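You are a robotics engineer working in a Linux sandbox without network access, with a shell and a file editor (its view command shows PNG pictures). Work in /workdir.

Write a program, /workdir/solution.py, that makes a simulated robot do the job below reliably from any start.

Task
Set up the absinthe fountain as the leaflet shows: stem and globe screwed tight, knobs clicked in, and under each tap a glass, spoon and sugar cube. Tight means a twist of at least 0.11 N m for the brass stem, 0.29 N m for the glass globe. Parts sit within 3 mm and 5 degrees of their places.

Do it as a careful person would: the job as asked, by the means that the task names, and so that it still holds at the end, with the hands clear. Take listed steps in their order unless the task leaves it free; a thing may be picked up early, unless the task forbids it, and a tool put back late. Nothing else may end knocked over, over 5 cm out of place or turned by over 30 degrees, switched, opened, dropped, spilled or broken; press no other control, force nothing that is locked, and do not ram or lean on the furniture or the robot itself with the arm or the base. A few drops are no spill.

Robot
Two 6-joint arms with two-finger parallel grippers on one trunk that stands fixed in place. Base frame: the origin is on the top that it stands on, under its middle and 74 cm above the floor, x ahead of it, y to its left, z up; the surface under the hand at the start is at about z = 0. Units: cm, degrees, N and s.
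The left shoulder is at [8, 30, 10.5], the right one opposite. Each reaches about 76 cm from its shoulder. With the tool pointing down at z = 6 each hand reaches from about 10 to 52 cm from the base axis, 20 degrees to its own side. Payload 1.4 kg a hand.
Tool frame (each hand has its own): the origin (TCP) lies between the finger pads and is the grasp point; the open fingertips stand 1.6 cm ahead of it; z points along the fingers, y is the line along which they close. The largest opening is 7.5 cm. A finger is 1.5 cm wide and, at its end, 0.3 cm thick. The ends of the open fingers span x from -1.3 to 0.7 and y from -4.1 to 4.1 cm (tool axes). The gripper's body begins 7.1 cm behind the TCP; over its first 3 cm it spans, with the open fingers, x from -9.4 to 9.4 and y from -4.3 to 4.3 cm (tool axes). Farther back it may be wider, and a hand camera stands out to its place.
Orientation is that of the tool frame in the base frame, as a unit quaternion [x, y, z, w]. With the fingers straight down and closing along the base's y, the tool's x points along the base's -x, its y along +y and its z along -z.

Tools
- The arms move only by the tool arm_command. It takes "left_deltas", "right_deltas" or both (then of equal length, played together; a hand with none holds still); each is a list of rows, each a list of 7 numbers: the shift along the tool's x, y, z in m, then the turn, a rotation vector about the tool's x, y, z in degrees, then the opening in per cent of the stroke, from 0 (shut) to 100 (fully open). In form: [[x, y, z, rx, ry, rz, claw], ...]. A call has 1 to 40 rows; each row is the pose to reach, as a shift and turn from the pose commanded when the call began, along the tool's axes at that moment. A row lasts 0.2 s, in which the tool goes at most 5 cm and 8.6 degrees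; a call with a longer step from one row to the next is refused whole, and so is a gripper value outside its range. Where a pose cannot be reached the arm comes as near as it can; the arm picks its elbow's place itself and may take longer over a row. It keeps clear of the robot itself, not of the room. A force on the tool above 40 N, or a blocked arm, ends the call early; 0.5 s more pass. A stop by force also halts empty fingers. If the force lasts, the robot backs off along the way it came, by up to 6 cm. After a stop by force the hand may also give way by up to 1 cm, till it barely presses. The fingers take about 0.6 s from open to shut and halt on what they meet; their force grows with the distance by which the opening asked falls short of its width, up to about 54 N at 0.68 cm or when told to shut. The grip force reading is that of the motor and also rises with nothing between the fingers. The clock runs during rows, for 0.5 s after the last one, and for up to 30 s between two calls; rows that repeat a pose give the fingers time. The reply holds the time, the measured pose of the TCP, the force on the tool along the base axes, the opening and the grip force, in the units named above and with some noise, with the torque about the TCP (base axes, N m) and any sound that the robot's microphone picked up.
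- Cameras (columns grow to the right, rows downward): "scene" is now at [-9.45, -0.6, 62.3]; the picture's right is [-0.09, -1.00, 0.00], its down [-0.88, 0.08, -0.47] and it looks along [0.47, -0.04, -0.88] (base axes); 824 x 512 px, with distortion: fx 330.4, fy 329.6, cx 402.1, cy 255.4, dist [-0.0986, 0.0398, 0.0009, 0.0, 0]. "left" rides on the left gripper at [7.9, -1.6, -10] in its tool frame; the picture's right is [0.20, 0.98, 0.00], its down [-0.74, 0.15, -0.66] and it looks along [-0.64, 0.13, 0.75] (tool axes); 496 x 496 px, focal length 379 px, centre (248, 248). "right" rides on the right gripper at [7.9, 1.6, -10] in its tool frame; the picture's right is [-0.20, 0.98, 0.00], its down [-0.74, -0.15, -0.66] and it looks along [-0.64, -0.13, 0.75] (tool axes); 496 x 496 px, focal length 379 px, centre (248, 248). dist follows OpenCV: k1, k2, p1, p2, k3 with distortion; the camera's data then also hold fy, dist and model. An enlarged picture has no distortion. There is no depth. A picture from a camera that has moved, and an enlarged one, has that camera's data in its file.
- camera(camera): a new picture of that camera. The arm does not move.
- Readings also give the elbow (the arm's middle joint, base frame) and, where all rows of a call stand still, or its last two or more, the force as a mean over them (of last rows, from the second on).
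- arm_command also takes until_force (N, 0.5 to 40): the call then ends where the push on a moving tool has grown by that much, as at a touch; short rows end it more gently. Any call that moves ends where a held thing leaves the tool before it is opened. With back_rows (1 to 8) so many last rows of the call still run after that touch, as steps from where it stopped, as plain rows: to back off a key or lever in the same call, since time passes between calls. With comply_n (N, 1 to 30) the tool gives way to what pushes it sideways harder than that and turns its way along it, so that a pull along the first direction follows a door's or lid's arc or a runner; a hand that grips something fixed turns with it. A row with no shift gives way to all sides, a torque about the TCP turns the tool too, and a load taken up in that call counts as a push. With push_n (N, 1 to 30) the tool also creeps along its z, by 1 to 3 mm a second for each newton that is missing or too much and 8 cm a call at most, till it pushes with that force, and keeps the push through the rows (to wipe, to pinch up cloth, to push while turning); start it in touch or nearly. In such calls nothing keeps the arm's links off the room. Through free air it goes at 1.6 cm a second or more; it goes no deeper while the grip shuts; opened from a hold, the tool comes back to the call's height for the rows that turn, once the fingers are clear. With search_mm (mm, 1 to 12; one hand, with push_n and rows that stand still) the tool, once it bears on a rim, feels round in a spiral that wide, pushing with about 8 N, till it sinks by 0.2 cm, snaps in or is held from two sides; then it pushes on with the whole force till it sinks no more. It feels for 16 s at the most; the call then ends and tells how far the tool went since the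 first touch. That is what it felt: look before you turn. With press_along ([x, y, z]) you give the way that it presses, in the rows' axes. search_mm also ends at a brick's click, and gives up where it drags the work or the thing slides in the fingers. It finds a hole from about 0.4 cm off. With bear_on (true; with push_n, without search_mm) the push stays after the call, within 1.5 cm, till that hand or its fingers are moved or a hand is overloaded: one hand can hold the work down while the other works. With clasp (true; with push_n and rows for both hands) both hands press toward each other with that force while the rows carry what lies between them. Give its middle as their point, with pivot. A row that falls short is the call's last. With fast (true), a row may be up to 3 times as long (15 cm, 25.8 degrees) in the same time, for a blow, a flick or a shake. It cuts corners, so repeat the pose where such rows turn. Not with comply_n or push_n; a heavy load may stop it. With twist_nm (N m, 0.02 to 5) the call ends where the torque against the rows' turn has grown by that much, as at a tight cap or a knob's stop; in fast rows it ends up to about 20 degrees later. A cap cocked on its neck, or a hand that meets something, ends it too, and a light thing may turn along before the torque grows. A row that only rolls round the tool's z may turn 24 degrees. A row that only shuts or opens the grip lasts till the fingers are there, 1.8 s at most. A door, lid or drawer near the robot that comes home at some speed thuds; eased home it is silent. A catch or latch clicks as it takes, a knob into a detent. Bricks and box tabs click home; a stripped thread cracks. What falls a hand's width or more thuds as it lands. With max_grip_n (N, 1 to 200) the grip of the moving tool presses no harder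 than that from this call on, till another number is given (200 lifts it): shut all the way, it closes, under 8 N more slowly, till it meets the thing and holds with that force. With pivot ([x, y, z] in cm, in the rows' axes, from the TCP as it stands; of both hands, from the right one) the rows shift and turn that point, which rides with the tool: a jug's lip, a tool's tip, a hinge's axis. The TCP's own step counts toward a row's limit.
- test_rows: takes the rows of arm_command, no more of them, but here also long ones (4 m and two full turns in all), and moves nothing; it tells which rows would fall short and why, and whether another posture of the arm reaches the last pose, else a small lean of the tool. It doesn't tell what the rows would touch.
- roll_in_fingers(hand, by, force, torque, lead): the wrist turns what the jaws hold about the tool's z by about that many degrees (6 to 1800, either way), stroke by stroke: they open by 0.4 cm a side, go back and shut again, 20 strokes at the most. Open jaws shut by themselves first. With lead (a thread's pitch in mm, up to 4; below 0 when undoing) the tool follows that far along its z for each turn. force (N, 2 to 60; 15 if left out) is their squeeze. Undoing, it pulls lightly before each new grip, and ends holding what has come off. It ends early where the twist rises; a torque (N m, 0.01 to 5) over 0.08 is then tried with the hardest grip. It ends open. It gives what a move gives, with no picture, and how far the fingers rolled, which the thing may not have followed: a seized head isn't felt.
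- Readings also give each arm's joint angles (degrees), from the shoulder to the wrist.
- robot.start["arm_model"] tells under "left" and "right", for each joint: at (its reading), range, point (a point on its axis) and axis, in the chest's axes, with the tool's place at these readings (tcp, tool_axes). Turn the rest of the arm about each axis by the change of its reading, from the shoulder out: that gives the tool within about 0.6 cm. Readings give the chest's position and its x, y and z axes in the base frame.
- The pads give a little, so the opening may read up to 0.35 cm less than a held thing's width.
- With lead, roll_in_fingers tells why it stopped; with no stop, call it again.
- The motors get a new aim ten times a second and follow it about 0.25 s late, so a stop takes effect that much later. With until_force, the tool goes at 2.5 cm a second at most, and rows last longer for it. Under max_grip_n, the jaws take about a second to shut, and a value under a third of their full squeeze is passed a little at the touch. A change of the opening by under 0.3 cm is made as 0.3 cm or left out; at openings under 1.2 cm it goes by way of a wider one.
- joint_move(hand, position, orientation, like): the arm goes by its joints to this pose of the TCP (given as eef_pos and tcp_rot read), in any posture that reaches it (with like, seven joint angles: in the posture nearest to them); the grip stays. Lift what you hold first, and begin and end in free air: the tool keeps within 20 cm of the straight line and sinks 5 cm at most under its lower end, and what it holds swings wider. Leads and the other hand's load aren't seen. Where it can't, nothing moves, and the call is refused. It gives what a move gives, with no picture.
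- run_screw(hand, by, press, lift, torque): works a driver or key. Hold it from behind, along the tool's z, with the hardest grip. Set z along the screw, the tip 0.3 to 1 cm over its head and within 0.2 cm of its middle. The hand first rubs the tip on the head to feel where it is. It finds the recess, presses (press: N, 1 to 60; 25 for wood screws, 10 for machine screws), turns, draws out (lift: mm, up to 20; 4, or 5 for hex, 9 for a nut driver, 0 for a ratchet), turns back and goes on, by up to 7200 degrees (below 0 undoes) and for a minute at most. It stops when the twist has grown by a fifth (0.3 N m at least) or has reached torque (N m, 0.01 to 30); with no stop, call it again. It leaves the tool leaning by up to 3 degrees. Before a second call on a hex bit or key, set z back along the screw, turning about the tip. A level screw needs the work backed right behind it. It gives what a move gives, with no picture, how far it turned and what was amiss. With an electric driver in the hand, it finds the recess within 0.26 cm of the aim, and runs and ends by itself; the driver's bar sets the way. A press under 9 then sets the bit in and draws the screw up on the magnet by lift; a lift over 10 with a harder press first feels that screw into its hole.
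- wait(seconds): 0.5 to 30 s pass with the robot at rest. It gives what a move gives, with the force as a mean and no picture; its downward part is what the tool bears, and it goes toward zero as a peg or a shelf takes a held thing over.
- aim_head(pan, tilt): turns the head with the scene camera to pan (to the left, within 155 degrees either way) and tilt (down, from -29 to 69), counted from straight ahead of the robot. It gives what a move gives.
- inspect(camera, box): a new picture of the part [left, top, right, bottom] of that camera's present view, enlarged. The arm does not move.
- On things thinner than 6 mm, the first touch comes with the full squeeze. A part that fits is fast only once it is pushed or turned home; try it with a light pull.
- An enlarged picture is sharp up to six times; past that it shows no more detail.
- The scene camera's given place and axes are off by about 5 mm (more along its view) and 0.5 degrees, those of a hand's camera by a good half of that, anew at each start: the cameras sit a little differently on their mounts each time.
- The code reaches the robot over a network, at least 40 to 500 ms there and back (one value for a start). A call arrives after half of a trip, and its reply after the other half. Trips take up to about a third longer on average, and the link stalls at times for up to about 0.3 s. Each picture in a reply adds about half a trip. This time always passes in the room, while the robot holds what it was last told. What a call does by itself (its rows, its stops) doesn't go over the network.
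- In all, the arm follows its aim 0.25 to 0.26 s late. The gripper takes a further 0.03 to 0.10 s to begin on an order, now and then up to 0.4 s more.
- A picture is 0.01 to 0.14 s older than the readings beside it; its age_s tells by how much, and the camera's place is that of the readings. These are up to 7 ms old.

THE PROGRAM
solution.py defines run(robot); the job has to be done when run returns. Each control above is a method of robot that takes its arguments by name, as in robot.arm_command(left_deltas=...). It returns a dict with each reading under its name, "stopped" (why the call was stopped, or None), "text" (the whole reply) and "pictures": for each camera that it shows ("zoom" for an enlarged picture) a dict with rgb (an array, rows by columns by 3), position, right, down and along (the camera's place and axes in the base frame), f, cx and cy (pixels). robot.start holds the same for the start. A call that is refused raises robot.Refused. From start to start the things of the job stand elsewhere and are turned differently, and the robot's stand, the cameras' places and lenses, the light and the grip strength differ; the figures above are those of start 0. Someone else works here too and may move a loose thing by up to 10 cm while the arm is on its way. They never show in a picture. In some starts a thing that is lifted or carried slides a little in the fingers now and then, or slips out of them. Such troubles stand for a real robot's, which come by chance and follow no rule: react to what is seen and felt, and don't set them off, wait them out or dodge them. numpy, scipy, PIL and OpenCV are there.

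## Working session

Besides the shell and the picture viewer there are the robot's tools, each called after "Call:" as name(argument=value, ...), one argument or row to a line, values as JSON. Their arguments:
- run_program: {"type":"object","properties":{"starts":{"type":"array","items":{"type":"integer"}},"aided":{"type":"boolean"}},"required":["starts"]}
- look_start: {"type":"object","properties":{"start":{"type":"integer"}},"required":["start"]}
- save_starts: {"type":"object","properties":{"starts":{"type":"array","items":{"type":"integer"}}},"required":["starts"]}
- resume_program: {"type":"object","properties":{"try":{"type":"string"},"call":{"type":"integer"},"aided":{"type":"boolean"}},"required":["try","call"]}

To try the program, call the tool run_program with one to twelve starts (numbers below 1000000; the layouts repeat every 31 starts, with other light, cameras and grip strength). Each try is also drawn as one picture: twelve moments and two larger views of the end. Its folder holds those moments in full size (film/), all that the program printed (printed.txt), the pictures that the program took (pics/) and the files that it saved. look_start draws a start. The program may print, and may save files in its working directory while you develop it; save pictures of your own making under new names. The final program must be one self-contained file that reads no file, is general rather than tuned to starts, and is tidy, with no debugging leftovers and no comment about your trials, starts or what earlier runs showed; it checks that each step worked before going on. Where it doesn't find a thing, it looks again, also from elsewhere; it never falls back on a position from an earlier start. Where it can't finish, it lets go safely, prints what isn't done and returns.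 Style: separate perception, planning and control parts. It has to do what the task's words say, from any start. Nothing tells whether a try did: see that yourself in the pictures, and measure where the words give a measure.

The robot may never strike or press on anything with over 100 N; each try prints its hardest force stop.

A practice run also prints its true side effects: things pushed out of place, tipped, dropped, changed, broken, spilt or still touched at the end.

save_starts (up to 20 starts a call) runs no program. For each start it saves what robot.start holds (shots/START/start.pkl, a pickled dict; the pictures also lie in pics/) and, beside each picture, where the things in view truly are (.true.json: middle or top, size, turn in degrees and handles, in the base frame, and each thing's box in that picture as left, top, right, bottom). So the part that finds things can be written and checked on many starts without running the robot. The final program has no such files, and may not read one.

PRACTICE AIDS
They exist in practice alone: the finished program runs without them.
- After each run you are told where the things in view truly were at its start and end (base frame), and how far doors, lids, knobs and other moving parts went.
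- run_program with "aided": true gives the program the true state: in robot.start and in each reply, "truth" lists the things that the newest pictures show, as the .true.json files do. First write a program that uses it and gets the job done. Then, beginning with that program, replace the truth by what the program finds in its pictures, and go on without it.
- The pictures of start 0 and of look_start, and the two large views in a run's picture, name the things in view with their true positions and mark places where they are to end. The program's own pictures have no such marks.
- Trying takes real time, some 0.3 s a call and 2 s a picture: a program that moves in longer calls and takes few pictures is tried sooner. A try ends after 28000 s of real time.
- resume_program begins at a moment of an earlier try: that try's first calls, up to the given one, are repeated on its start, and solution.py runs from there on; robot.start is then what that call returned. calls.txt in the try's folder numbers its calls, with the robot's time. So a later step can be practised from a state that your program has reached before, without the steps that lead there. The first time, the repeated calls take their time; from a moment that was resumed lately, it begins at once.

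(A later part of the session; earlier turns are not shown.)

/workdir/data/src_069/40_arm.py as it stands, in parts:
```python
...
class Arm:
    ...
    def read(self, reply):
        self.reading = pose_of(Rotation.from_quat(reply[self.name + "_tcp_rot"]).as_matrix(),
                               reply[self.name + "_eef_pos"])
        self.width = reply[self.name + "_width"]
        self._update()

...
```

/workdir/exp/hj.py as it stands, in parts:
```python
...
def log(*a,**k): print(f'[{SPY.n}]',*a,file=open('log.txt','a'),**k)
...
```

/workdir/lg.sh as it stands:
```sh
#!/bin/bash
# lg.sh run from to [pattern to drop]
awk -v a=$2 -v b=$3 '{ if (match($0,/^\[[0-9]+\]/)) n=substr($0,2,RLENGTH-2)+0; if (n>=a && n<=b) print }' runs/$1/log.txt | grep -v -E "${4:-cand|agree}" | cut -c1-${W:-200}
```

View /workdir/runs/071_start148/film.png

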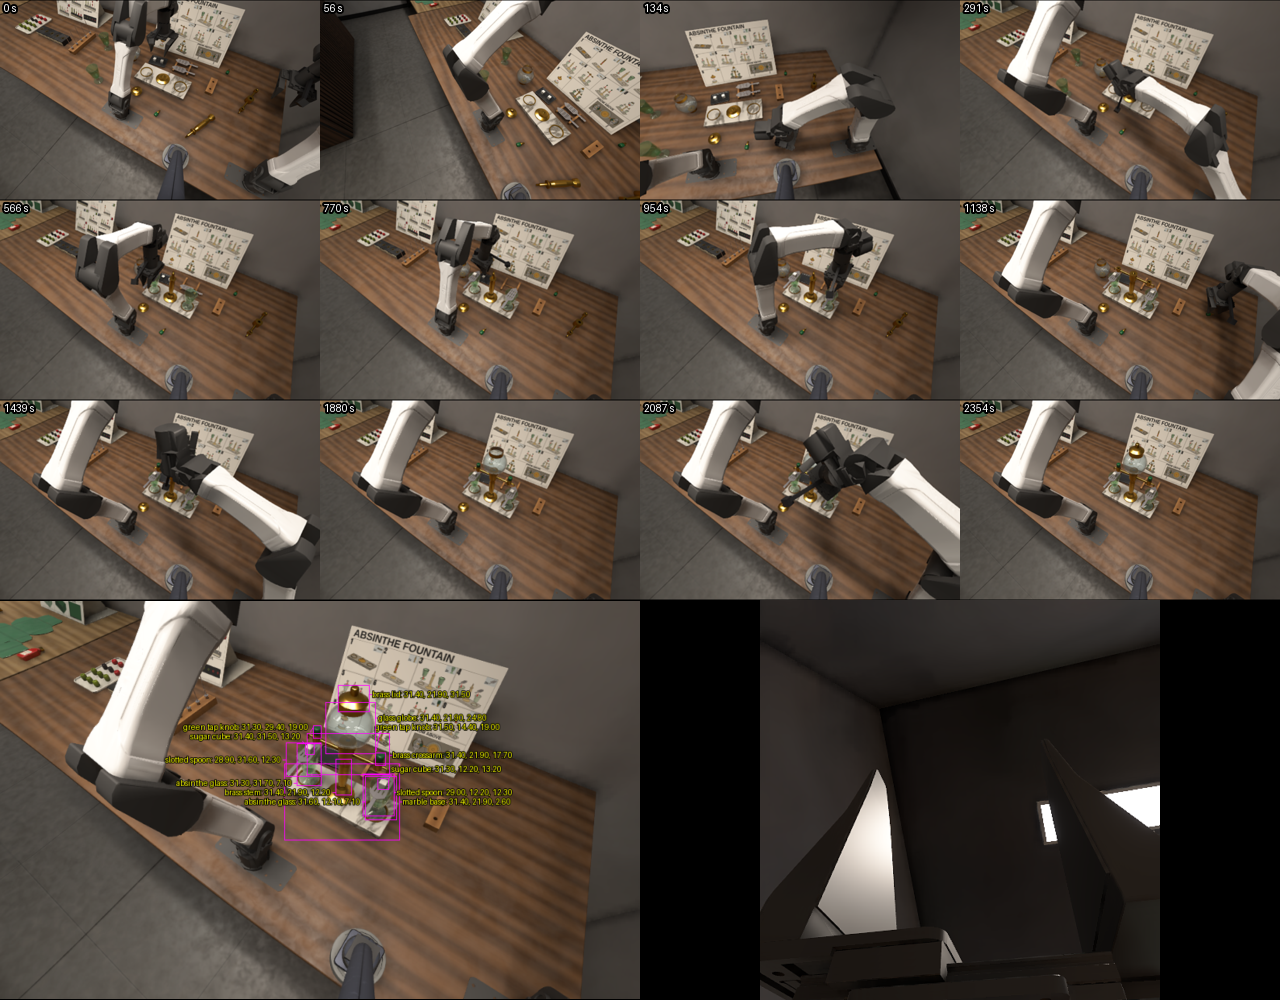

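```bash
cd /workdir; cat exp/hj.py | head -150; grep -A13 REVIEW runs/071_start145/log.txt | tail -30
```

```text
# ---- development harness ----
import pickle,os,time,sys,traceback,types
np.set_printoptions(precision=2,suppress=True,linewidth=200)
KIND={'marble base':'base','brass stem':'stem','brass crossarm':'crossarm','green tap knob':'knob','absinthe glass':'glass','glass globe':'globe','brass lid':'lid','slotted spoon':'spoon','sugar cube':'cube'}
def log(*a,**k): print(f'[{SPY.n}]',*a,file=open('log.txt','a'),**k)
def say(*a): print(f'[{SPY.n}]',*a); log(*a)
class Spy:
    def __init__(s,robot): s.r=robot; s.start=robot.start; s.Refused=robot.Refused; s.n=0; s.truth=[]; s.last=robot.start; s.head=[]; s.base=None
    def __getattr__(s,name):
        if name.startswith('__'): raise AttributeError(name)
        def f(**k):
            s.n+=1; r=getattr(s.r,name)(**k); s.last=r
            if r.get('truth'):
                s.truth=r['truth']
                if k.get('camera')=='scene': s.head=r['truth']
                s.base=next((np.array(t['centre']) for t in s.truth if 'marble' in t['name']),s.base)
            if r.get('stopped'): log('stopped:',r['stopped'])
            x=[l for l in r.get('text','').split('\n') if l and not l.startswith(('left_','right_','left joints','right joints','stops so','chest','head','time','stopped'))]
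            if x and name=='arm_command': log('NOTE',x)
            return r
        return f
def draw(view,things,others=()):
    im=view.rgb.copy()
    for th in things:
        t=Trace(view,th,list(others)+list(things),300)
        if len(t):
            for p,r in zip(view.project(t.points())[0]-.5,t.rim): cv2.circle(im,(int(p[0]*16),int(p[1]*16)),11,(0,255,255) if r else (255,0,255),-1,cv2.LINE_AA,4)
    return im
_Fit=Fit; SPY=None; JOB=None; NSET=0
class Fit(_Fit):
    quiet=False
    def __init__(s,pairs,others=(),*a,**k):
        before={id(t):t.pose for _,t in pairs}; t0=time.process_time()
        super().__init__(pairs,others,*a,**k)
        if SPY is None or Fit.quiet or not pairs: return
        views=list({id(v):v for v,_ in pairs}.values()); os.makedirs('fits',exist_ok=True)
        if not os.path.exists(f'fits/{SPY.n:04d}.jpg'):
            ims=[draw(v,[t for w,t in pairs if w is v],s.others) for v in views[:3]]; h=max(i.shape[0] for i in ims)
            cv2.imwrite(f'fits/{SPY.n:04d}.jpg',np.hstack([np.pad(i,((0,h-i.shape[0]),(0,0),(0,0))) for i in ims])[...,::-1],[1,80])
        things=list({id(t):t for _,t in pairs}.values())
        log(f'   fit {time.process_time()-t0:.1f}s',*[f"{t.kind} {'/'.join('%.2f'%s.support(t,v) for v in views)} mv {gap(before[id(t)],t.pose)[0]:.2f},{gap(before[id(t)],t.pose)[1]:.1f};" for t in things],*[f'tool {to_twist(inverse(a.frame.expected)@a.frame.pose)*[1,1,1,57,57,57]}' for a in JOB.rig.arms if a.frame in s.frames])
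_agreement=agreement
def agreement(views,thing,others):
    r=_agreement(views,thing,others); log(f'      agree {thing.kind} {r[0]:.2f} seen {r[1]:.2f}'); return r
_revise=revise
def revise(views,thing,others,spread):
    p0=thing.pose; tr=truth_of(thing)
    was,Fit.quiet=Fit.quiet,True; r=_revise(views,thing,others,spread); Fit.quiet=was; g=gap(p0,thing.pose)
    if held(thing) or g[0]>0 or r[0]<0.5: log(f'    revise {thing.kind} {r[0]:.2f} seen {r[1]:.2f}',f'MOVED {g[0]:.2f},{g[1]:.1f}' if g[0]>0 else '',f'est-true {thing.middle-tr}' if tr is not None else '',*[f'w {a.width}' for a in JOB.rig.arms if a.held is thing])
    return r
def held(thing): return any(a.held is thing for a in JOB.rig.arms)
def truth_of(thing):
    c=[np.array(t['centre']) for t in SPY.truth+SPY.head if KIND.get(t['name'])==thing.kind and norm(t['centre']-thing.middle)<2.5]
    if not c or SPY.base is None: return None
    return c[0]+(JOB.base.position-SPY.base)*[1,1,0]
def wrap_method(cls,name,before=None,after=None):
    old=getattr(cls,name)
    def f(s,*a,**k):
        if before: before(s,*a,**k)
        r=old(s,*a,**k)
        if after: after(s,r,*a,**k)
        return r
    setattr(cls,name,f)
def brief(x):
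    if isinstance(x,Thing): return f'{x.kind}{x.middle.round(1)}'
    if isinstance(x,Arm): return x.name
    if isinstance(x,Hold): return f'{x.arm.name} tilt {180-lean(x.grasp):.0f} at {x.grasp[:3,3].round(1)}'
    if isinstance(x,(int,float)): return f'{x:.2f}'
    if isinstance(x,Goal): return f'goal{x.pose[:3,3].round(1)}'
    return ''
for _n in 'measure abandon close_views calibrate reach take carry line_up lower pin_in feel_in let_go set_down swing drag click screw tighten park rise'.split():
    wrap_method(Hands,_n,lambda s,*a,_n=_n,**k: log(_n,*map(brief,a)))
def _ease(s,r,arm,q,*a,**k): log('      ease F',r.get(arm.name+'_mean force',r[arm.name+'_contact_force']),'M',r[arm.name+'_torque'],'tcp',arm.present()[:3,3],'yaw %.1f'%heading(arm.present()[:3,1]))
wrap_method(Rig,'ease',None,_ease)
def _q(s,*a,**k): Fit.quiet=True
def _ex(s,r,thing,known,any_way): Fit.quiet=False; log(f'   cand {thing.kind} {r:.2f}',thing.middle.round(1))
wrap_method(Sight,'examine',_q,_ex)
def save(name):
    os.makedirs('ck',exist_ok=True); r=JOB.rig.robot; JOB.rig.robot=None; pickle.dump((SPY.n,JOB),open(f'ck/{name}.pkl','wb')); JOB.rig.robot=r
def _start(s,place): save(f'{SPY.n:04d}'); log('== PLACE',place and place.kind,f'cpu {time.process_time():.0f}')
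wrap_method(Job,'find_all',_start)
wrap_method(Job,'look_again',lambda s: say('look again',s.scout.missing()),lambda s,r: say('still missing',s.scout.missing()))
def true_errors():
    b=[t for t in SPY.head if 'marble' in t['name']]
    if not b: return {}
    b=b[0]; yaw=b['yaw']+180*round(wrap(heading(JOB.base.pose[:3,0])-b['yaw'])/180); B=shift(*b['centre'][:2],0)@rot_z(yaw); out={}
    for p in JOB.places:
        want=apply(p.pose,SHAPES[p.kind].bounds.mean(0)*[0,1,1]); c=[(norm(apply(inverse(B),t['centre'])-want),i,t) for i,t in enumerate(SPY.head) if KIND.get(t['name'])==p.kind]
        if p.thing and c:
            t=min(c)[2]; out[p]=f"{(apply(inverse(B),t['centre'])-want).round(2)}"+(f"{wrap(t['yaw']-yaw,90):.1f}" if len(TURNS[p.kind])<5 else '')+f"t{t['tilt']:.0f}"
    return out
def _rev(s,r,arm=None):
    tr=true_errors(); L=[]
    for p in s.places:
        if p.thing:
            c,P=p.carrier(s.base); m=SHAPES[p.kind].bounds.mean(0); d=apply(inverse(s.base.pose),apply(p.thing.pose,m))-apply(p.pose,m)
            L.append(f"{p.kind}{'' if p.done else '!'} {d.round(2)}{p.error(s.base)[1]:.1f}"+(f' TRUE {tr[p]}' if p in tr else ''))
    log('REVIEW',*L,sep='\n        ')
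wrap_method(Job,'review',None,_rev)
wrap_method(Job,'examine',lambda s,p: say('examine',p.kind),lambda s,r,p: say('  ->',p.done,p.thing and np.round(p.error(s.base),2),true_errors().get(p)))
wrap_method(Hands,'shut_on',None,lambda s,r,t,h: log('   width',h.arm.width))
wrap_method(Job,'fill',None,lambda s,r,p: print(f'{p.kind}@{SPY.n}',end=' '))
def _rec(s,e,*a):
    global NSET; NSET+=1
    if NSET>9: raise RuntimeError('too many setbacks')
    tb=e.__traceback__; w=[]
    while tb: w+=[tb.tb_frame.f_code.co_name]*(tb.tb_frame.f_code.co_name!='f'); tb=tb.tb_next
    say('  ^ at','>'.join(w[1:])); log('SETBACK',e); save(f'{SPY.n:04d}x')
wrap_method(Job,'recover',_rec)
_m=types.ModuleType('sol'); sys.modules['sol']=_m
for _n,_v in list(globals().items()):
    if isinstance(_v,type) and _v.__module__==__name__: _v.__module__='sol'; setattr(_m,_v.__name__,_v)
def run(robot):
    global SPY,JOB
    SPY=Spy(robot); t0=time.time()
    try:
        if robot.start['time_s']>0:
            SPY.n,JOB=pickle.load(open('/workdir/runs/'+open('/workdir/resume.txt').read().strip(),'rb')); JOB.rig.robot=SPY; JOB.rig._note(robot.start)
        else:
            JOB=Job(SPY); JOB.rig.park_both()
        JOB.run()
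    except Exception as e:
        print('CRASH',''.join(traceback.format_exc().splitlines(True)[-7:])); log(traceback.format_exc()); save('crash')
    print(f'\nEND calls {SPY.n} real {time.time()-t0:.0f}s cpu {time.process_time():.0f}s sim {SPY.last.get("time_s")}')
_rows0=Rig.rows
def _rows(s,arm,postures,openings=None,touching=False,**k):
    free=arm.aim is None and not touching; q0=arm.q; r=_rows0(s,arm,postures,openings,touching,**k)
    if free:
        pickle.dump((SPY.n,arm.name,arm.held and arm.held.kind,arm.held and apply(arm.held.frame.pose,arm.held.shape.bounds.mean(0)),q0,np.array(postures),arm.q,r[arm.name+'_contact_force']),open('moves.pkl','ab'))
        off=arm.present()[:3,3]-arm.tool(postures[-1])[:3,3]
        if norm(off)>1: log('      OFF',off,'dq',(arm.q-postures[-1]).round(1),arm.held and arm.held.kind)
    return r
Rig.rows=_rows
--
        REVIEW
        stem [ 0.01  0.02 -0.03]0.3
        glass [ 0.16  0.14 -0.01]0.1
        glass [ 0.06  0.19 -0.01]0.1
        spoon [0.09 0.04 0.03]0.5
        spoon [0.02 0.05 0.05]0.3
        cube [ 0.04 -0.16  0.  ]3.4
        cube [-0.08  0.16  0.  ]0.4
        crossarm [-0.    0.08  0.04]0.5
        knob [-0.01  0.13  0.08]0.0
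        knob [0.   0.03 0.06]0.0
        globe [ 0.02 -0.   -0.04]0.1
        lid [ 0.05 -0.04 -0.07]0.3
[859] == PLACE None cpu 328
--
        REVIEW
        stem [ 0.01  0.02 -0.03]0.3
        glass [ 0.16  0.08 -0.01]0.3
        glass [ 0.04  0.2  -0.01]0.1
        spoon [0.09 0.03 0.03]0.5
        spoon [0.01 0.06 0.04]0.3
        cube [ 0.05 -0.21  0.01]1.4
        cube [-0.08  0.17 -0.  ]0.5
        crossarm [-0.01  0.08  0.02]0.4
        knob [-0.03  0.11  0.05]0.1
        knob [-0.    0.06  0.01]0.0
        globe [0.02 0.01 0.03]0.1
        lid [0.04 0.06 0.06]0.9
[867] park left
```

View /workdir/runs/071_start145/film.png

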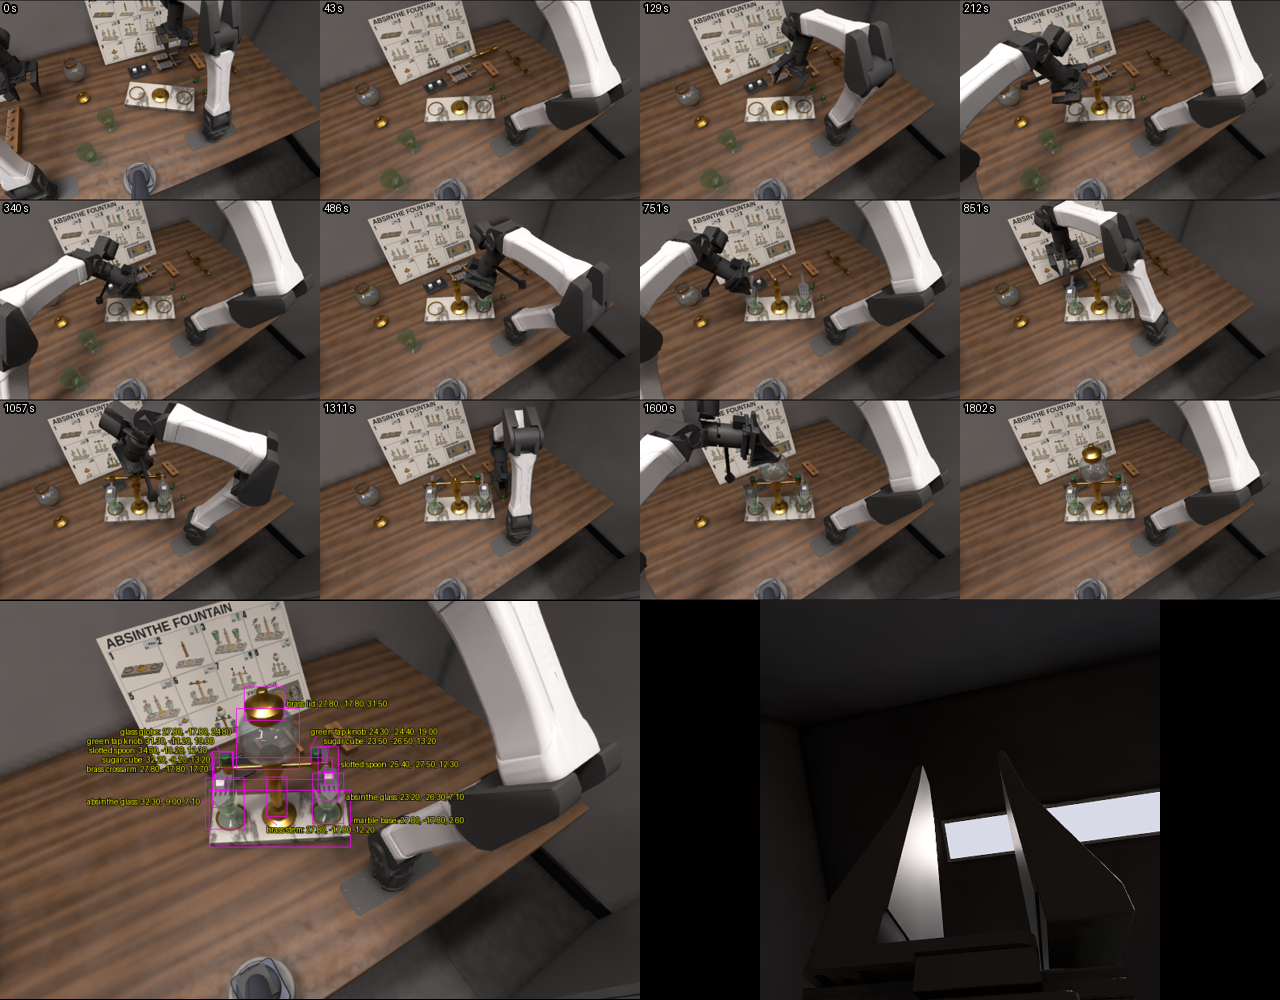

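```bash
cd /workdir; cat > exp/errs.py <<'E'
import re,glob,sys,numpy as np,collections
first=collections.defaultdict(list); last=collections.defaultdict(list); readj=collections.Counter()
for d in sorted(sum([glob.glob(f'runs/{r}_start*') for r in sys.argv[1:]],[])):
    t=open(d+'/log.txt').read()
    blocks=re.findall(r'REVIEW\n((?:        .*\n)+)',t)
    rows=[]
    for b in blocks:
        L=[]
        for l in b.strip().split('\n'):
            m=re.match(r'\s*(\w+)(!?) \[(.*?)\]([\d.]+)',l)
            if m: L.append((m[1],m[2],np.array(m[3].split(),float),float(m[4])))
        rows.append(L)
    out=[]
    for k in ('glass','spoon','cube','knob','lid'):
        e=[np.hypot(*x[2][:2]) for x in rows[-1] if x[0]==k]; last[k]+=e; out.append(k[0]+' '+' '.join('%.2f'%v for v in e))
        nxt={'glass':'spoon','spoon':'cube','cube':'crossarm','knob':'globe','lid':'zz'}[k]
        pre=[L for L in rows if not any(x[0]==nxt for x in L)]
        first[k]+=[np.hypot(*x[2][:2]) for x in pre[-1] if x[0]==k]
    adj=re.findall(r'Setback: the (\w+) is not quite',open(d+'/printed.txt').read()); readj.update(adj)
    print(d[5:],'|'.join(out),adj)
for k in first: print(k,'first',np.percentile(first[k],[50,75,90,97,100]).round(2),'last',np.percentile(last[k],[50,75,90,97,100]).round(2), 'first>0.17',np.mean(np.array(first[k])>0.17).round(2),'>0.15',np.mean(np.array(first[k])>0.15).round(2))
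print(readj)
E
python exp/errs.py 069 070 071
```

```text
069_start117 g 0.20 0.16|s 0.18 0.02|c 0.13 0.11|k 0.07 0.09|l 0.06 []
069_start118 g 0.18 0.07|s 0.06 0.08|c 0.11 0.13|k 0.05 0.09|l 0.15 []
069_start119 g 0.04 0.04|s 0.04 0.03|c 0.06 0.06|k 0.04 0.06|l 0.17 []
069_start120 g 0.04 0.05|s 0.12 0.04|c 0.18 0.08|k 0.20 0.14|l 0.33 []
069_start121 g 0.16 0.13|s 0.11 0.05|c 0.02 0.16|k 0.09 0.16|l 0.01 ['glass']
069_start122 g 0.05 0.08|s 0.12 0.05|c 0.02 0.10|k 0.06 0.05|l 0.07 []
069_start123 g 0.11 0.06|s 0.16 0.20|c 0.03 0.18|k 0.09 0.01|l 0.02 []
069_start137 g 0.09 0.14|s 0.06 0.07|c 0.07 0.13|k 0.07 0.16|l 0.03 []
069_start138 g 0.13 0.10|s 0.05 0.03|c 0.12 0.02|k 0.05 0.13|l 0.08 ['spoon', 'spoon']
069_start147 g 0.09 0.03|s 0.14 0.09|c 0.05 0.10|k 0.14 0.08|l 0.11 []
070_start124 g 0.20 0.09|s 0.09 0.11|c 0.17 0.07|k 0.03 0.05|l 0.05 []
070_start125 g 0.01 0.02|s 0.03 0.07|c 0.01 0.03|k 0.03 0.04|l 0.06 []
070_start126 g 0.04 0.09|s 0.11 0.11|c 0.11 0.06|k 0.05 0.09|l 0.05 []
070_start127 g 0.12 0.11|s 0.14 0.08|c 0.08 0.07|k 0.03 0.18|l 0.07 []
070_start128 g 0.09 0.04|s 0.04 0.05|c 0.04 0.08|k 0.06 0.05|l 0.12 []
070_start129 g 0.02 0.04|s 0.22 0.15|c 0.09 0.07|k 0.07 0.17|l 0.12 []
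070_start130 g 0.10 0.03|s 0.06 0.08|c 0.09 0.12|k 0.05 0.20|l 0.04 ['cube']
070_start133 g 0.10 0.04|s 0.16 0.11|c 0.09 0.02|k 0.23 0.12|l 0.09 []
070_start136 g 0.07 0.19|s 0.09 0.07|c 0.02 0.05|k 0.08 0.18|l 0.09 []
070_start139 g 0.21 0.02|s 0.06 0.07|c 0.10 0.06|k 0.12 0.12|l 0.03 []
071_start140 g 0.15 0.07|s 0.01 0.04|c 0.16 0.12|k 0.09 0.13|l 0.09 []
071_start141 g 0.13 0.18|s 0.07 0.18|c 0.06 0.14|k 0.19 0.12|l 0.05 []
071_start142 g 0.04 0.02|s 0.04 0.14|c 0.04 0.11|k 0.10 0.23|l 0.13 []
071_start143 g 0.08 0.13|s 0.06 0.19|c 0.15 0.13|k 0.17 0.04|l 0.02 ['glass']
071_start144 g 0.03 0.06|s 0.13 0.11|c 0.10 0.14|k 0.16 0.04|l 0.06 []
071_start145 g 0.18 0.20|s 0.09 0.06|c 0.22 0.19|k 0.11 0.06|l 0.07 []
071_start146 g 0.05 0.08|s 0.08 0.13|c 0.21 0.16|k 0.06 0.03|l 0.09 []
071_start148 g 0.22 0.08|s 0.15 0.02|c 0.16 0.07|k 0.13 0.13|l 0.18 ['cube', 'cube']
071_start149 g 0.21 0.03|s 0.11 0.08|c 0.11 0.05|k 0.07 0.09|l 0.13 []
071_start150 g 0.03 0.12|s 0.04 0.05|c 0.03 0.08|k 0.05 0.02|l 0.08 []
glass first [0.08 0.1  0.15 0.17 0.2 ] last [0.08 0.13 0.19 0.21 0.22] first>0.17 0.03 >0.15 0.08
spoon first [0.09 0.12 0.15 0.16 0.19] last [0.08 0.12 0.16 0.19 0.22] first>0.17 0.02 >0.15 0.08
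cube first [0.08 0.12 0.15 0.18 0.19] last [0.09 0.13 0.16 0.19 0.22] first>0.17 0.08 >0.15 0.12
knob first [0.09 0.13 0.14 0.19 0.2 ] last [0.09 0.13 0.18 0.21 0.23] first>0.17 0.07 >0.15 0.07
lid first [0.08 0.12 0.15 0.2  0.33] last [0.08 0.12 0.15 0.2  0.33] first>0.17 0.1 >0.15 0.1
Counter({'cube': 3, 'glass': 2, 'spoon': 2})
```

```bash
cd /workdir; cat src/00_head.py src/50_rig.py src/52_scout.py; cat build.py; grep -l CRASH runs/0[5-7]*/printed.txt | while read f; do echo $f $(grep -A8 CRASH $f | grep -E "Error" | tail -1); done
```

```text
"""Sets up the absinthe fountain with a two-armed robot.

The file has five parts: geometry, the shapes of the things, perception (outlines of known
shapes fitted to pictures), planning (kinematics, clearance, grasps, paths) and control (moves
steered by the cameras), followed by the leaflet's steps. Units are cm, degrees and N.
"""
import collections
import contextlib
import copy
import functools
import itertools
import math

import cv2
import numpy as np
from scipy.sparse.csgraph import dijkstra
from scipy.spatial import ConvexHull
from scipy.spatial.transform import Rotation


# ------------------------------------------------------------------------------------------------
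# Control: moves and pictures
# ------------------------------------------------------------------------------------------------

class Setback(Exception):
    """A move or a look did not go as planned."""


class Lost(Setback):
    """A thing is not where it was thought to be."""

    def __init__(self, thing):
        super().__init__(f"the {thing.kind} is not where it was")
        self.thing = thing


HEAD_TILT = 55


def pan_to(point):
    return float(np.clip(heading(point - [-3, 0, 0]), -75, 75))


class Rig:
    """The robot's controls, with the arms' models and the head camera's calibration."""

    def __init__(self, robot):
        self.robot = robot
        self.arms = [Arm("left", 1), Arm("right", -1)]
        self.head_error, self.home_pan, self.snaps = np.eye(4), None, 0
        self._note(robot.start)
        self.head_picture = robot.start["pictures"]["scene"]
        self.head_pose = camera_pose(self.head_picture)
        for arm in self.arms:
            arm.picture = robot.start["pictures"][arm.name]
            arm.mount = inverse(arm.reading) @ camera_pose(arm.picture)
            arm.lens.reset(arm.mount, (0.3, 0.25))

    def _note(self, reply):
        self.pan, self.tilt = reply["head pan, tilt"]
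        for arm in self.arms:
            arm.read(reply)

    def call(self, control, **arguments):
        try:
            reply = getattr(self.robot, control)(**arguments)
        except self.robot.Refused as refusal:
            raise Setback(f"{control} was refused: {refusal}") from None
        if "left_eef_pos" in reply:
            self._note(reply)
        self.snaps += "snap" in reply["text"].partition("heard")[2]
        return reply

    def other(self, arm):
        return self.arms[arm is self.arms[0]]

    # Moves

    def rows(self, arm, postures, openings=None, touching=False, **options):
        """Plays postures as rows; openings are in cm.

        In free air they count from where the arm stands, which makes up for its sag. After a call
        in touch with something they count from the last aim, which lies beyond what is touched.
        """
        openings = np.broadcast_to(arm.opening if openings is None else openings, len(postures))
        start, *aims = arm.as_read(arm.bearing(np.array([self.aim(arm), *postures])))
        rows = []
        for T, opening in zip(inverse(start) @ aims, openings):
            twist = to_twist(T)
            rows.append([*(twist[:3] / 100), *np.degrees(twist[3:]), min(100, 100 * opening / OPENING)])
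        reply = self.call("arm_command", **{arm.name + "_deltas": np.array(rows).tolist()}, **options)
        arm.opening = float(openings[-1])
        stopped = reply["stopped"] or ""
        arm.aim = postures[-1] if touching and not stopped else None
        if "left the tool" in stopped and arm.held:
            raise Lost(arm.held)
        if "blocked" in stopped or "force" in stopped or "leant on" in reply["text"]:
            arm.snags.append(arm.q)
            raise Setback(f"the {arm.name} arm met something")
        if "out of reach" in reply["text"] and gap(arm.present(), arm.tool(postures[-1]))[0] > 2:
            arm.snags.append(arm.q)
            raise Setback(f"the {arm.name} arm fell short")
        if stopped and not ("twist_nm" in options and "torque" in stopped):
            raise Setback(f"the {arm.name} arm was {stopped}")
        return reply

    def aim(self, arm):
        return arm.q if arm.aim is None else arm.aim

    def ease(self, arm, posture, step=1.5, **options):
        """Brings the aim to a posture in small steps, in touch with something."""
        start = self.aim(arm)
        count = min(int(np.abs(posture - start).max() / step) + 1, 38)
        return self.rows(arm, list(np.linspace(start, posture, count + 1)[1:]) + [posture], touching=True, **options)

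    def relax(self, arm):
        """Takes the aim back to where the arm stands, so that it no longer presses."""
        if arm.aim is not None:
            self.ease(arm, arm.q)
            arm.aim = None

    def follow(self, arm, legs, pace=1.0, rest=1, opening=None):
        """Moves along legs of postures, easing in and out of each."""
        self.relax(arm)
        timed = []
        for leg in legs:
            T = arm.as_read(leg)
            turns = Rotation.from_matrix(np.swapaxes(T[:-1, :3, :3], 1, 2) @ T[1:, :3, :3]).magnitude()
            efforts = np.maximum(norm(np.diff(T[:, :3, 3], axis=0)) / 3.6, np.degrees(turns) / 7) / pace
            effort = np.concatenate([[0], np.cumsum(efforts + 1e-6)])
            pieces = math.ceil(effort[-1] / 32)
            count = math.ceil(effort[-1] / pieces) + 2
            speeds = np.minimum(np.minimum(np.arange(1, count + 1), np.arange(count, 0, -1)), 3)
            for piece in range(pieces):
                marks = (piece + np.cumsum(speeds) / speeds.sum()) * effort[-1] / pieces
                timed.append(list(np.column_stack([np.interp(marks, effort, joint) for joint in leg.T])))
        timed[-1] += timed[-1][-1:] * rest
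        while timed:
            postures = timed.pop(0)
            while timed and len(postures) + len(timed[0]) <= 40:
                postures += timed.pop(0)
            self.rows(arm, postures, opening)

    def line(self, arm, target, step=0.5, turn=2.0):
        """Postures along the straight way from the tool's present pose to a target."""
        start = arm.present()
        postures = arm.solve(np.array([start] + straight(start, target, step, turn)))
        if arm.room(postures).min() < -1 or gap(start, target)[0] > 7:
            raise Setback("a straight move is out of reach")
        return postures

    def glide(self, arm, target, pace=0.35, within=None):
        """Moves the tool straight to a pose and, if asked, trims it to within so many cm."""
        self.follow(arm, [self.line(arm, target)], pace)
        for _ in range(4) if within else ():
            distance, angle = gap(arm.present(), target)
            if distance < within and angle < 6 * within:
                break
            if distance > 2.5:
                raise Setback(f"the {arm.name} hand did not get there")
            self.rows(arm, [arm.solve(target)] * 2)

    def grip(self, arm, opening, force=None):
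        """Opens or shuts the fingers where the hand stands."""
        limit = {} if force is None else {"max_grip_n": force}
        return self.rows(arm, [self.aim(arm)] * 2, opening, arm.aim is not None, **limit)

    # Pictures

    def aim_head(self, pan):
        if abs(pan - self.pan) + abs(HEAD_TILT - self.tilt) > 1:
            self.call("aim_head", pan=float(pan), tilt=HEAD_TILT)
            self.head_picture = self.call("camera", camera="scene")["pictures"]["scene"]
            self.head_pose = camera_pose(self.head_picture)

    def face(self, point):
        """Turns the head so that it sees a point, if possible as it stood when it was calibrated."""
        pan = pan_to(point)
        if abs(pan - self.home_pan) < 40:
            self.aim_head(self.home_pan)
        elif abs(pan - self.pan) > 25:
            self.aim_head(pan)

    def head_frame(self):
        """The head camera's pose. Its calibration holds best at the pan where it was made."""
        if self.home_pan is None:
            return Frame(self.head_pose @ self.head_error, (0.5, 0.5, 1.0, 0.5, 0.5, 0.5))
        return Frame(self.head_pose @ self.head_error, [0.03 + 0.007 * abs(self.pan - self.home_pan)] * 2)

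    def _enlarged(self, camera, picture, pose, points, margin):
        """A picture of the part of a camera's view that holds the points, or None if they are outside."""
        size = np.array(picture["rgb"].shape[1::-1])
        low, high = 0 * size, size
        if points is not None:
            local = apply(inverse(pose), points)
            flat = local[:, :2] / np.maximum(local[:, 2:], 1)
            k1, k2 = picture.get("dist", (0, 0))[:2]
            square = (flat * flat).sum(1, keepdims=True).clip(0, 2.5)
            pixels = flat * (1 + k1 * square + k2 * square ** 2) * picture["f"] + [picture["cx"], picture["cy"]]
            pad = margin * picture["f"] / max(norm(local).mean(), 1)
            low, high = np.maximum(pixels.min(0) - pad, 0), np.minimum(pixels.max(0) + pad, size)
            if (high - low).min() < 4:
                return None
            half = max(((high - low) / size).max(), 1 / 6) * size / 2
            centre = np.clip((low + high) / 2, half, size - half)
            low, high = centre - half, centre + half
        return self.call("inspect", camera=camera, box=[int(round(v)) for v in (*low, *high)])["pictures"]["zoom"]

    def head_view(self, frame, points=None, margin=1.5):
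        """A view from the head, enlarged round the points, or None."""
        picture = self._enlarged("scene", self.head_picture, frame.world, points, margin)
        if picture is None:
            return None
        blockers = [thing for arm in self.arms for thing in arm.body()]
        return View(picture, Frame(inverse(self.head_pose) @ camera_pose(picture), None, frame), blockers)

    def hand_view(self, arm, points=None, margin=1.5):
        """A view from a hand, enlarged round the points if there are any, or None."""
        if points is None:
            picture = self.call("camera", camera=arm.name)["pictures"][arm.name]
        else:
            picture = self._enlarged(arm.name, arm.picture, arm.lens.world, points, margin)
        if picture is None:
            return None
        frame = Frame(inverse(arm.reading @ arm.mount) @ camera_pose(picture), None, arm.lens)
        return View(picture, frame, [arm.palm, arm.fingers()] + self.other(arm).body())

    def park_both(self):
        """Folds both arms back from the start, out of the head camera's way."""
        for posture in (RAISED, PARKED):
            for arm in self.arms:
                self.follow(arm, [np.linspace(arm.q, posture, 20)])


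# ------------------------------------------------------------------------------------------------
# Control: looking for things
# ------------------------------------------------------------------------------------------------

# Things that are only kept clear of, and how many of each there may be.
FURNITURE = {"leaflet": 2, "stand": 1, "pick block": 1, "dish": 1, "block": 1}

# What is looked for, in this order, and the least likeness that counts.
LEAST = {"leaflet": 0.48, "stand": 0.42, "pick block": 0.36, "dish": 0.48, "block": 0.42, "globe": 0.33,
         "glass": 0.42, "stem": 0.58, "crossarm": 0.48, "lid": 0.46, "spoon": 0.6, "cube": 0.55, "knob": 0.48}


def around(point, distance):
    return np.clip([point[:2] - distance, point[:2] + distance], *REACH)


class Sight:
    """A camera's whole view with its tints, and a way to enlarge parts of it."""

    def __init__(self, view, enlarge, phantoms=()):
        self.view, self.enlarge, self.phantoms = view, enlarge, list(phantoms)
        self.table = table_colour(view)
        self.maps, self.enlarged = tint_maps(view, self.table), []

    def closer(self, thing):
        """An enlarged view of a thing, with its tints."""
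        corners = thing.corners()
        for view, maps in self.enlarged:
            pixels = view.project(corners)[0]
            if view.inside(pixels, 12).all() and np.ptp(pixels, axis=0).max() > 30:
                return view, maps
        view = self.enlarge(corners) or self.view
        self.enlarged = self.enlarged[-3:] + [(view, tint_maps(view, self.table))]
        return self.enlarged[-1]

    def examine(self, thing, known, any_way):
        """Fits a thing that may be here, and tells its likeness. Promising parts are enlarged."""
        least, score = LEAST[thing.kind], 0
        for close in (False, True):
            view, maps = self.closer(thing) if close else (self.view, self.maps)
            stand(thing, thing.pose, 1.5 * grain(thing.kind), 8)
            Fit([(view, thing)], known, 0.25)
            if close and any_way:
                revise([view], thing, known, askew(thing))
            score = likeness(view, maps, thing, known)
            if thing.kind not in PARTS or contrasts(view, maps, thing.kind, thing.pose, np.zeros((1, 3))) < least - 0.1:
                break
        return 0 if intrudes(thing, known, 0.8) else score

    def find(self, kind, known, area, any_way):
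        """The likeliest thing of a kind that is not known yet, and its likeness."""
        best, known, attitudes = (0, None), known + self.phantoms, RESTS[kind][:None if any_way else 1]
        for thing in sightings(self.view, self.maps, kind, attitudes, area, known + [POLE], 4):
            best = max(best, (self.examine(thing, known, any_way), thing), key=lambda item: item[0])
            if best[0] > LEAST[kind] + 0.2:
                break
        return best


class Scout:
    """Keeps the list of the things on the table."""

    def __init__(self, rig):
        self.rig, self.things, self.scores = rig, [], {}
        self.base = Thing("base", Frame())
        self.watched = {}    # how plainly the head last saw each tall part
        self.phantoms = []   # doubtful sightings by the head that a closer look did not bear out
        self.fruitless = 0   # searches in a row that left something missing; each makes it less choosy

    def all(self, kind):
        return [thing for thing in self.things if thing.kind == kind]

    def missing(self):
        return [kind for kind in LEAST if len(self.all(kind)) < PARTS.get(kind, 0)]

    def is_doubtful(self, thing):
        return self.scores[thing] < LEAST[thing.kind] + 0.15

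    def strike_off(self, thing):
        self.things.remove(thing)
        if self.is_doubtful(thing):
            self.phantoms.append(Thing(thing.kind, Frame(thing.pose)))

    def head_sight(self, pan):
        rig = self.rig
        rig.aim_head(pan)
        frame = Frame(rig.head_frame().pose)
        return Sight(rig.head_view(frame), functools.partial(rig.head_view, frame), self.phantoms)

    def hand_sight(self, arm):
        arm.lens.reset()
        return Sight(self.rig.hand_view(arm), functools.partial(self.rig.hand_view, arm))

    def gather(self, sight, kinds, area=REACH, any_way=False):
        """Adds what a sight shows of these kinds. A better match replaces a doubtful one."""
        for kind in kinds:
            count = (PARTS | FURNITURE)[kind]
            for _ in range(count):
                full = len(self.all(kind)) == count
                rival = min(filter(self.is_doubtful, self.all(kind) * full), key=self.scores.get, default=None)
                if full and rival is None:
                    break
                known = [thing for thing in self.things if thing is not rival]
                limits = {"leaflet": ([45, -np.inf], np.inf), "dish": around(self.base.position, 45)}
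                score, thing = sight.find(kind, known, np.clip(area, *limits.get(kind, REACH)), any_way)
                if score < self.scores.get(rival, LEAST[kind] - 0.03 * min(self.fruitless, 4)):
                    break
                self.things[:] = known + [thing]
                self.scores[thing] = score
        self.add_rest(sight)

    def add_rest(self, sight):
        """The spoons hide most of their rest, so it is fitted from where they lie."""
        spoons = self.all("spoon")
        if len(spoons) == 2 and not self.all("rest"):
            pose = pose_of(spoons[0].pose[:3, :3], (spoons[0].position + spoons[1].position) / 2)
            rest = Thing("rest", Frame())
            stand(rest, pose @ shift(0, -1, -REST_HEIGHT) @ rot_z(90), 0.4, 3)
            Fit([(sight.closer(rest)[0], rest)], self.things)
            self.things.append(rest)

    def find_base(self):
        """Finds the base, turns the head to it, and calibrates the head's camera by it."""
        rig, base = self.rig, self.base
        for pan in (0, -50, 50):
            sight = self.head_sight(pan)
            for guess in sightings(sight.view, sight.maps, "base", RESTS["base"], REACH, [POLE], 3):
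                rig.aim_head(pan_to(guess.position))
                frame = rig.head_frame()
                if self.fit_base(guess.pose, frame):
                    rig.head_error, rig.home_pan = inverse(rig.head_pose) @ frame.pose, rig.pan
                    return self.things.append(base)
        raise Setback("the base was not found")

    def follow_base(self, distance):
        """Whether the base is found again within a distance of where it was."""
        base, pose = self.base, self.base.pose
        others = [thing for thing in self.things if not thing.frame.rides_on(base.frame)]
        sight = self.head_sight(self.rig.home_pan)
        guesses = sightings(sight.view, sight.maps, "base", RESTS["base"], around(base.position, distance), others, 3)
        for guess in [guess.pose for guess in guesses] + [pose]:
            guess = min(guess @ TURNS["base"], key=lambda turned: gap(turned, pose)[1])
            if self.fit_base(guess, self.rig.head_frame()):
                return True
        stand(base, pose, 0.01, 0.03)
        return False

    def fit_base(self, pose, frame):
        """Whether the head sees the base at about this pose."""
        base = self.base
        stand(base, pose, 2, 5)
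        view = self.rig.head_view(frame, base.corners(), 4)
        supported = view and Fit([(view, base)], self.things).support(base) > 0.6
        self.fix_base()
        return supported and agreement([view], base, self.things)[1] > 0.45

    def fix_base(self):
        stand(self.base, shift(*self.base.position[:2], 0) @ rot_z(heading(self.base.pose[:3, 0])), 0.01, 0.03)

    def survey(self):
        """Sights toward the base and to both sides of it."""
        return (self.head_sight(pan_to(self.base.position + [0, side, 0])) for side in (0, -45, 45))

    def keep_watch(self):
        """Makes sure that the tall parts on the table have not been moved."""
        tall = [thing for thing in self.things if thing.kind in TALL and thing.frame.parent is None]
        sight = tall and self.head_sight(self.rig.home_pan)
        for thing in tall:
            others = [other for other in self.things if other is not thing]
            if Trace(sight.view, thing, others).visible > 0.8:
                score = sight.examine(Thing(thing.kind, Frame(thing.pose)), others, False)
                if score < 0.5 * self.watched.get(thing, 0):
                    raise Lost(thing)
                self.watched[thing] = score

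    def blind_spots(self, near):
        """Spots of the table to show to a hand's camera: those near a point or hidden from the head first."""
        grid = np.stack(np.meshgrid((16, 32, 48), np.arange(-75, 76, 18) + self.base.position[1], 0), -1).reshape(-1, 3)
        grid = grid[np.abs(grid[:, 1]) < REACH[1, 1] - 10]
        blockers = self.things + [thing for arm in self.rig.arms for thing in arm.parked_body()]
        hidden = np.mean([hidden_by(blockers, grid + [x, y, 1], self.rig.head_pose[:3, 3])
                          for x, y in itertools.product((-6, 0, 6), repeat=2)], 0)
        return grid[np.argsort(norm(grid - near) - 60 * hidden)]
"""build.py [extra files]: solution.py = sources (+ development extras)"""
import glob,sys
open('/workdir/solution.py','w').write(''.join(open(f).read() for f in sorted(glob.glob('/workdir/src/[0-9]*.py'))+sys.argv[1:]))
runs/051_start0/printed.txt ValueError: <sol.Thing object at 0x7f068e44e570> is not in list
runs/051_start1/printed.txt ValueError: <sol.Thing object at 0x7f45699d8710> is not in list
runs/051_start2/printed.txt ValueError: <sol.Thing object at 0x7fa871f1d850> is not in list
runs/051_start5/printed.txt ValueError: <sol.Thing object at 0x7f0b756096d0> is not in list
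runs/051_start8/printed.txt ValueError: <sol.Thing object at 0x7eff2bf05fd0> is not in list
runs/051_start9/printed.txt ValueError: <sol.Thing object at 0x7fa9d146f0b0> is not in list
runs/057_start25/printed.txt
runs/066_start106/printed.txt RuntimeError: too many setbacks
```

```bash
cd /workdir; grep -H -A1 "left the tool" runs/0[3-7]*/log.txt | grep -E "\^ at" | sed 's/runs\///; s/\/log.txt-/ /' | cut -c1-150 | head -60; echo; grep -H "SETBACK" runs/06[0-9]*/log.txt runs/07*/log.txt | sed 's/.*SETBACK //' | sort | uniq -c | sort -rn
```

```text
042_start2 [460]   ^ at fill>insert>bring>carry>travel>follow>rows
042_start5 [534]   ^ at fill>insert>bring>take>glide>follow>rows
046_start1 [666]   ^ at fill>insert>bring>carry>travel>follow>rows
047_start10 [619]   ^ at fill>insert>bring>take>glide>follow>rows
047_start7 [213]   ^ at fill>insert>bring>carry>travel>follow>rows
049_start10 [250]   ^ at fill>insert>bring>carry>travel>follow>rows
050_start14 [459]   ^ at fill>insert>bring>take>glide>follow>rows
052_start5 [337]   ^ at fill>insert>bring>carry>carry>travel>follow>rows>rows
052_start5 [367]   ^ at fill>insert>bring>carry>carry>travel>follow>rows>rows
054_start21 [667]   ^ at fill>insert>bring>carry>travel>follow>rows
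056_start25 [677]   ^ at fill>insert>bring>take>shut_on>grip>rows
056_start26 [62]   ^ at fill>insert>bring>carry>travel>follow>rows
059_start29 [657]   ^ at fill>insert>bring>carry>travel>follow>_rows>rows
060_start96 [394]   ^ at fill>insert>bring>take>glide>_rows>rows
061_start99 [65]   ^ at fill>insert>bring>take>glide>follow>_rows>rows
061_start99 [618]   ^ at fill>insert>bring>carry>travel>follow>_rows>rows
070_start124 [284]   ^ at fill>insert>bring>carry>travel>follow>_rows>rows
070_start133 [66]   ^ at fill>insert>bring>carry>travel>follow>_rows>rows
070_start133 [134]   ^ at fill>insert>bring>carry>travel>follow>_rows>rows
070_start136 [756]   ^ at fill>insert>bring>take>glide>follow>_rows>rows
071_start149 [470]   ^ at fill>insert>bring>take>glide>follow>_rows>rows

     27 no spoon was found
     16 no way was found to bring the spoon to its place
     13 the cube is not quite in its place
      8 no way was found to bring the crossarm to its place
      7 the spoon is not quite in its place
      7 the crossarm did not go in
      6 the base is not where it was
      5 the stem is not where it was
      5 the spoon is not where it was
      5 the glass is not where it was
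      5 the cube is not where it was
      4 the globe is not where it was
      4 a straight move is out of reach
      3 the right arm met something
      3 the knob is not where it was
      3 the glass is not quite in its place
      3 the crossarm is not where it was
      3 no way was found to bring the lid to its place
      2 the spoon could not be lined up
      1 the lid is not where it was
      1 the left hand did not get there
      1 the left arm has no clear way
      1 the globe did not go in
      1 the glass is not seen in the hand
      1 the cube could not be lined up
      1 no knob was found
```

```bash
cd /workdir; for x in 042_start2:460 046_start1:666 047_start7:213 049_start10:250 052_start5:337 052_start5:367 054_start21:667 056_start26:62 059_start29:657 061_start99:618 070_start124:284 070_start133:66 070_start133:134; do r=${x%:*}; n=${x#*:}; echo "== $x"; W=130 ./lg.sh $r $((n-12)) $n 'cand|agree|fit |revise|width|reach|\^|SETBACK|park|OFF|look_in' | tail -3; grep -E "^ *$n\b" runs/$r/calls.txt | cut -c1-120; done
```

```text
== 042_start2:460
[459] carry left goal[31.3 11.7 16.2]
[460] stopped: stopped in row 6 (left hand): the held thing left the tool; the commanded pose is now the measured one
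[460] let_go left
460 872.8 s arm_command
== 046_start1:666
[665] carry left goal[23.4 -2.5 29.7]
[666] stopped: stopped in row 6 (left hand): the held thing left the tool; the commanded pose is now the measured one
[666] let_go left
666 1297.7 s arm_command
== 047_start7:213
[212] carry right goal[ 32.8 -28.3   2.1]
[213] stopped: stopped in row 6 (right hand): the held thing left the tool; the commanded pose is now the measured one
[213] rise right 3.00
213 446.3 s arm_command
== 049_start10:250
[249] carry left goal[31.3 12.2  2.1]
[250] stopped: stopped in row 5 (left hand): the held thing left the tool; the commanded pose is now the measured one
[250] let_go left
250 659.3 s arm_command
== 052_start5:337
[336] carry left goal[27.1 31.2  2.1]
[337] stopped: stopped in row 7 (left hand): the held thing left the tool; the commanded pose is now the measured one
[337] let_go left
337 722.4 s arm_command
== 052_start5:367
[366] carry left goal[27.1 31.2  2.1]
[367] stopped: stopped in row 8 (left hand): the held thing left the tool; the commanded pose is now the measured one
[367] let_go left
367 804.5 s arm_command
== 054_start21:667
[666] carry left goal[ 28.8 -18.   19.5]
[667] stopped: stopped in row 5 (left hand): the held thing left the tool; the commanded pose is now the measured one
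[667] let_go left
667 1264.8 s arm_command
== 056_start26:62
[61] carry right goal[16.4  1.6  4.3]
[62] stopped: stopped in row 8 (right hand): the held thing left the tool; the commanded pose is now the measured one
[62] let_go right
62 154.8 s arm_command
== 059_start29:657
[656] carry left goal[ 22.  -15.6  19.5]
[657] stopped: stopped in row 5 (left hand): the held thing left the tool; the commanded pose is now the measured one
[657] let_go left
657 1172.0 s arm_command
== 061_start99:618
[617] carry left goal[30.5 17.4 19.5]
[618] stopped: stopped in row 4 (left hand): the held thing left the tool; the commanded pose is now the measured one
[618] let_go left
618 1285.5 s arm_command
== 070_start124:284
[283] carry right goal[ 29.6 -20.1   2.1]
[284] stopped: stopped in row 8 (right hand): the held thing left the tool; the commanded pose is now the measured one
[284] let_go right
284 631.8 s arm_command
== 070_start133:66
[65] carry right goal[26.  -8.9  1.6]
[66] stopped: stopped in row 11 (right hand): the held thing left the tool; the commanded pose is now the measured one
[66] let_go right
66 127.9 s arm_command
== 070_start133:134
[133] carry right goal[15.4  2.7  4.4]
[134] stopped: stopped in row 6 (right hand): the held thing left the tool; the commanded pose is now the measured one
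[134] let_go right
134 248.8 s arm_command
```

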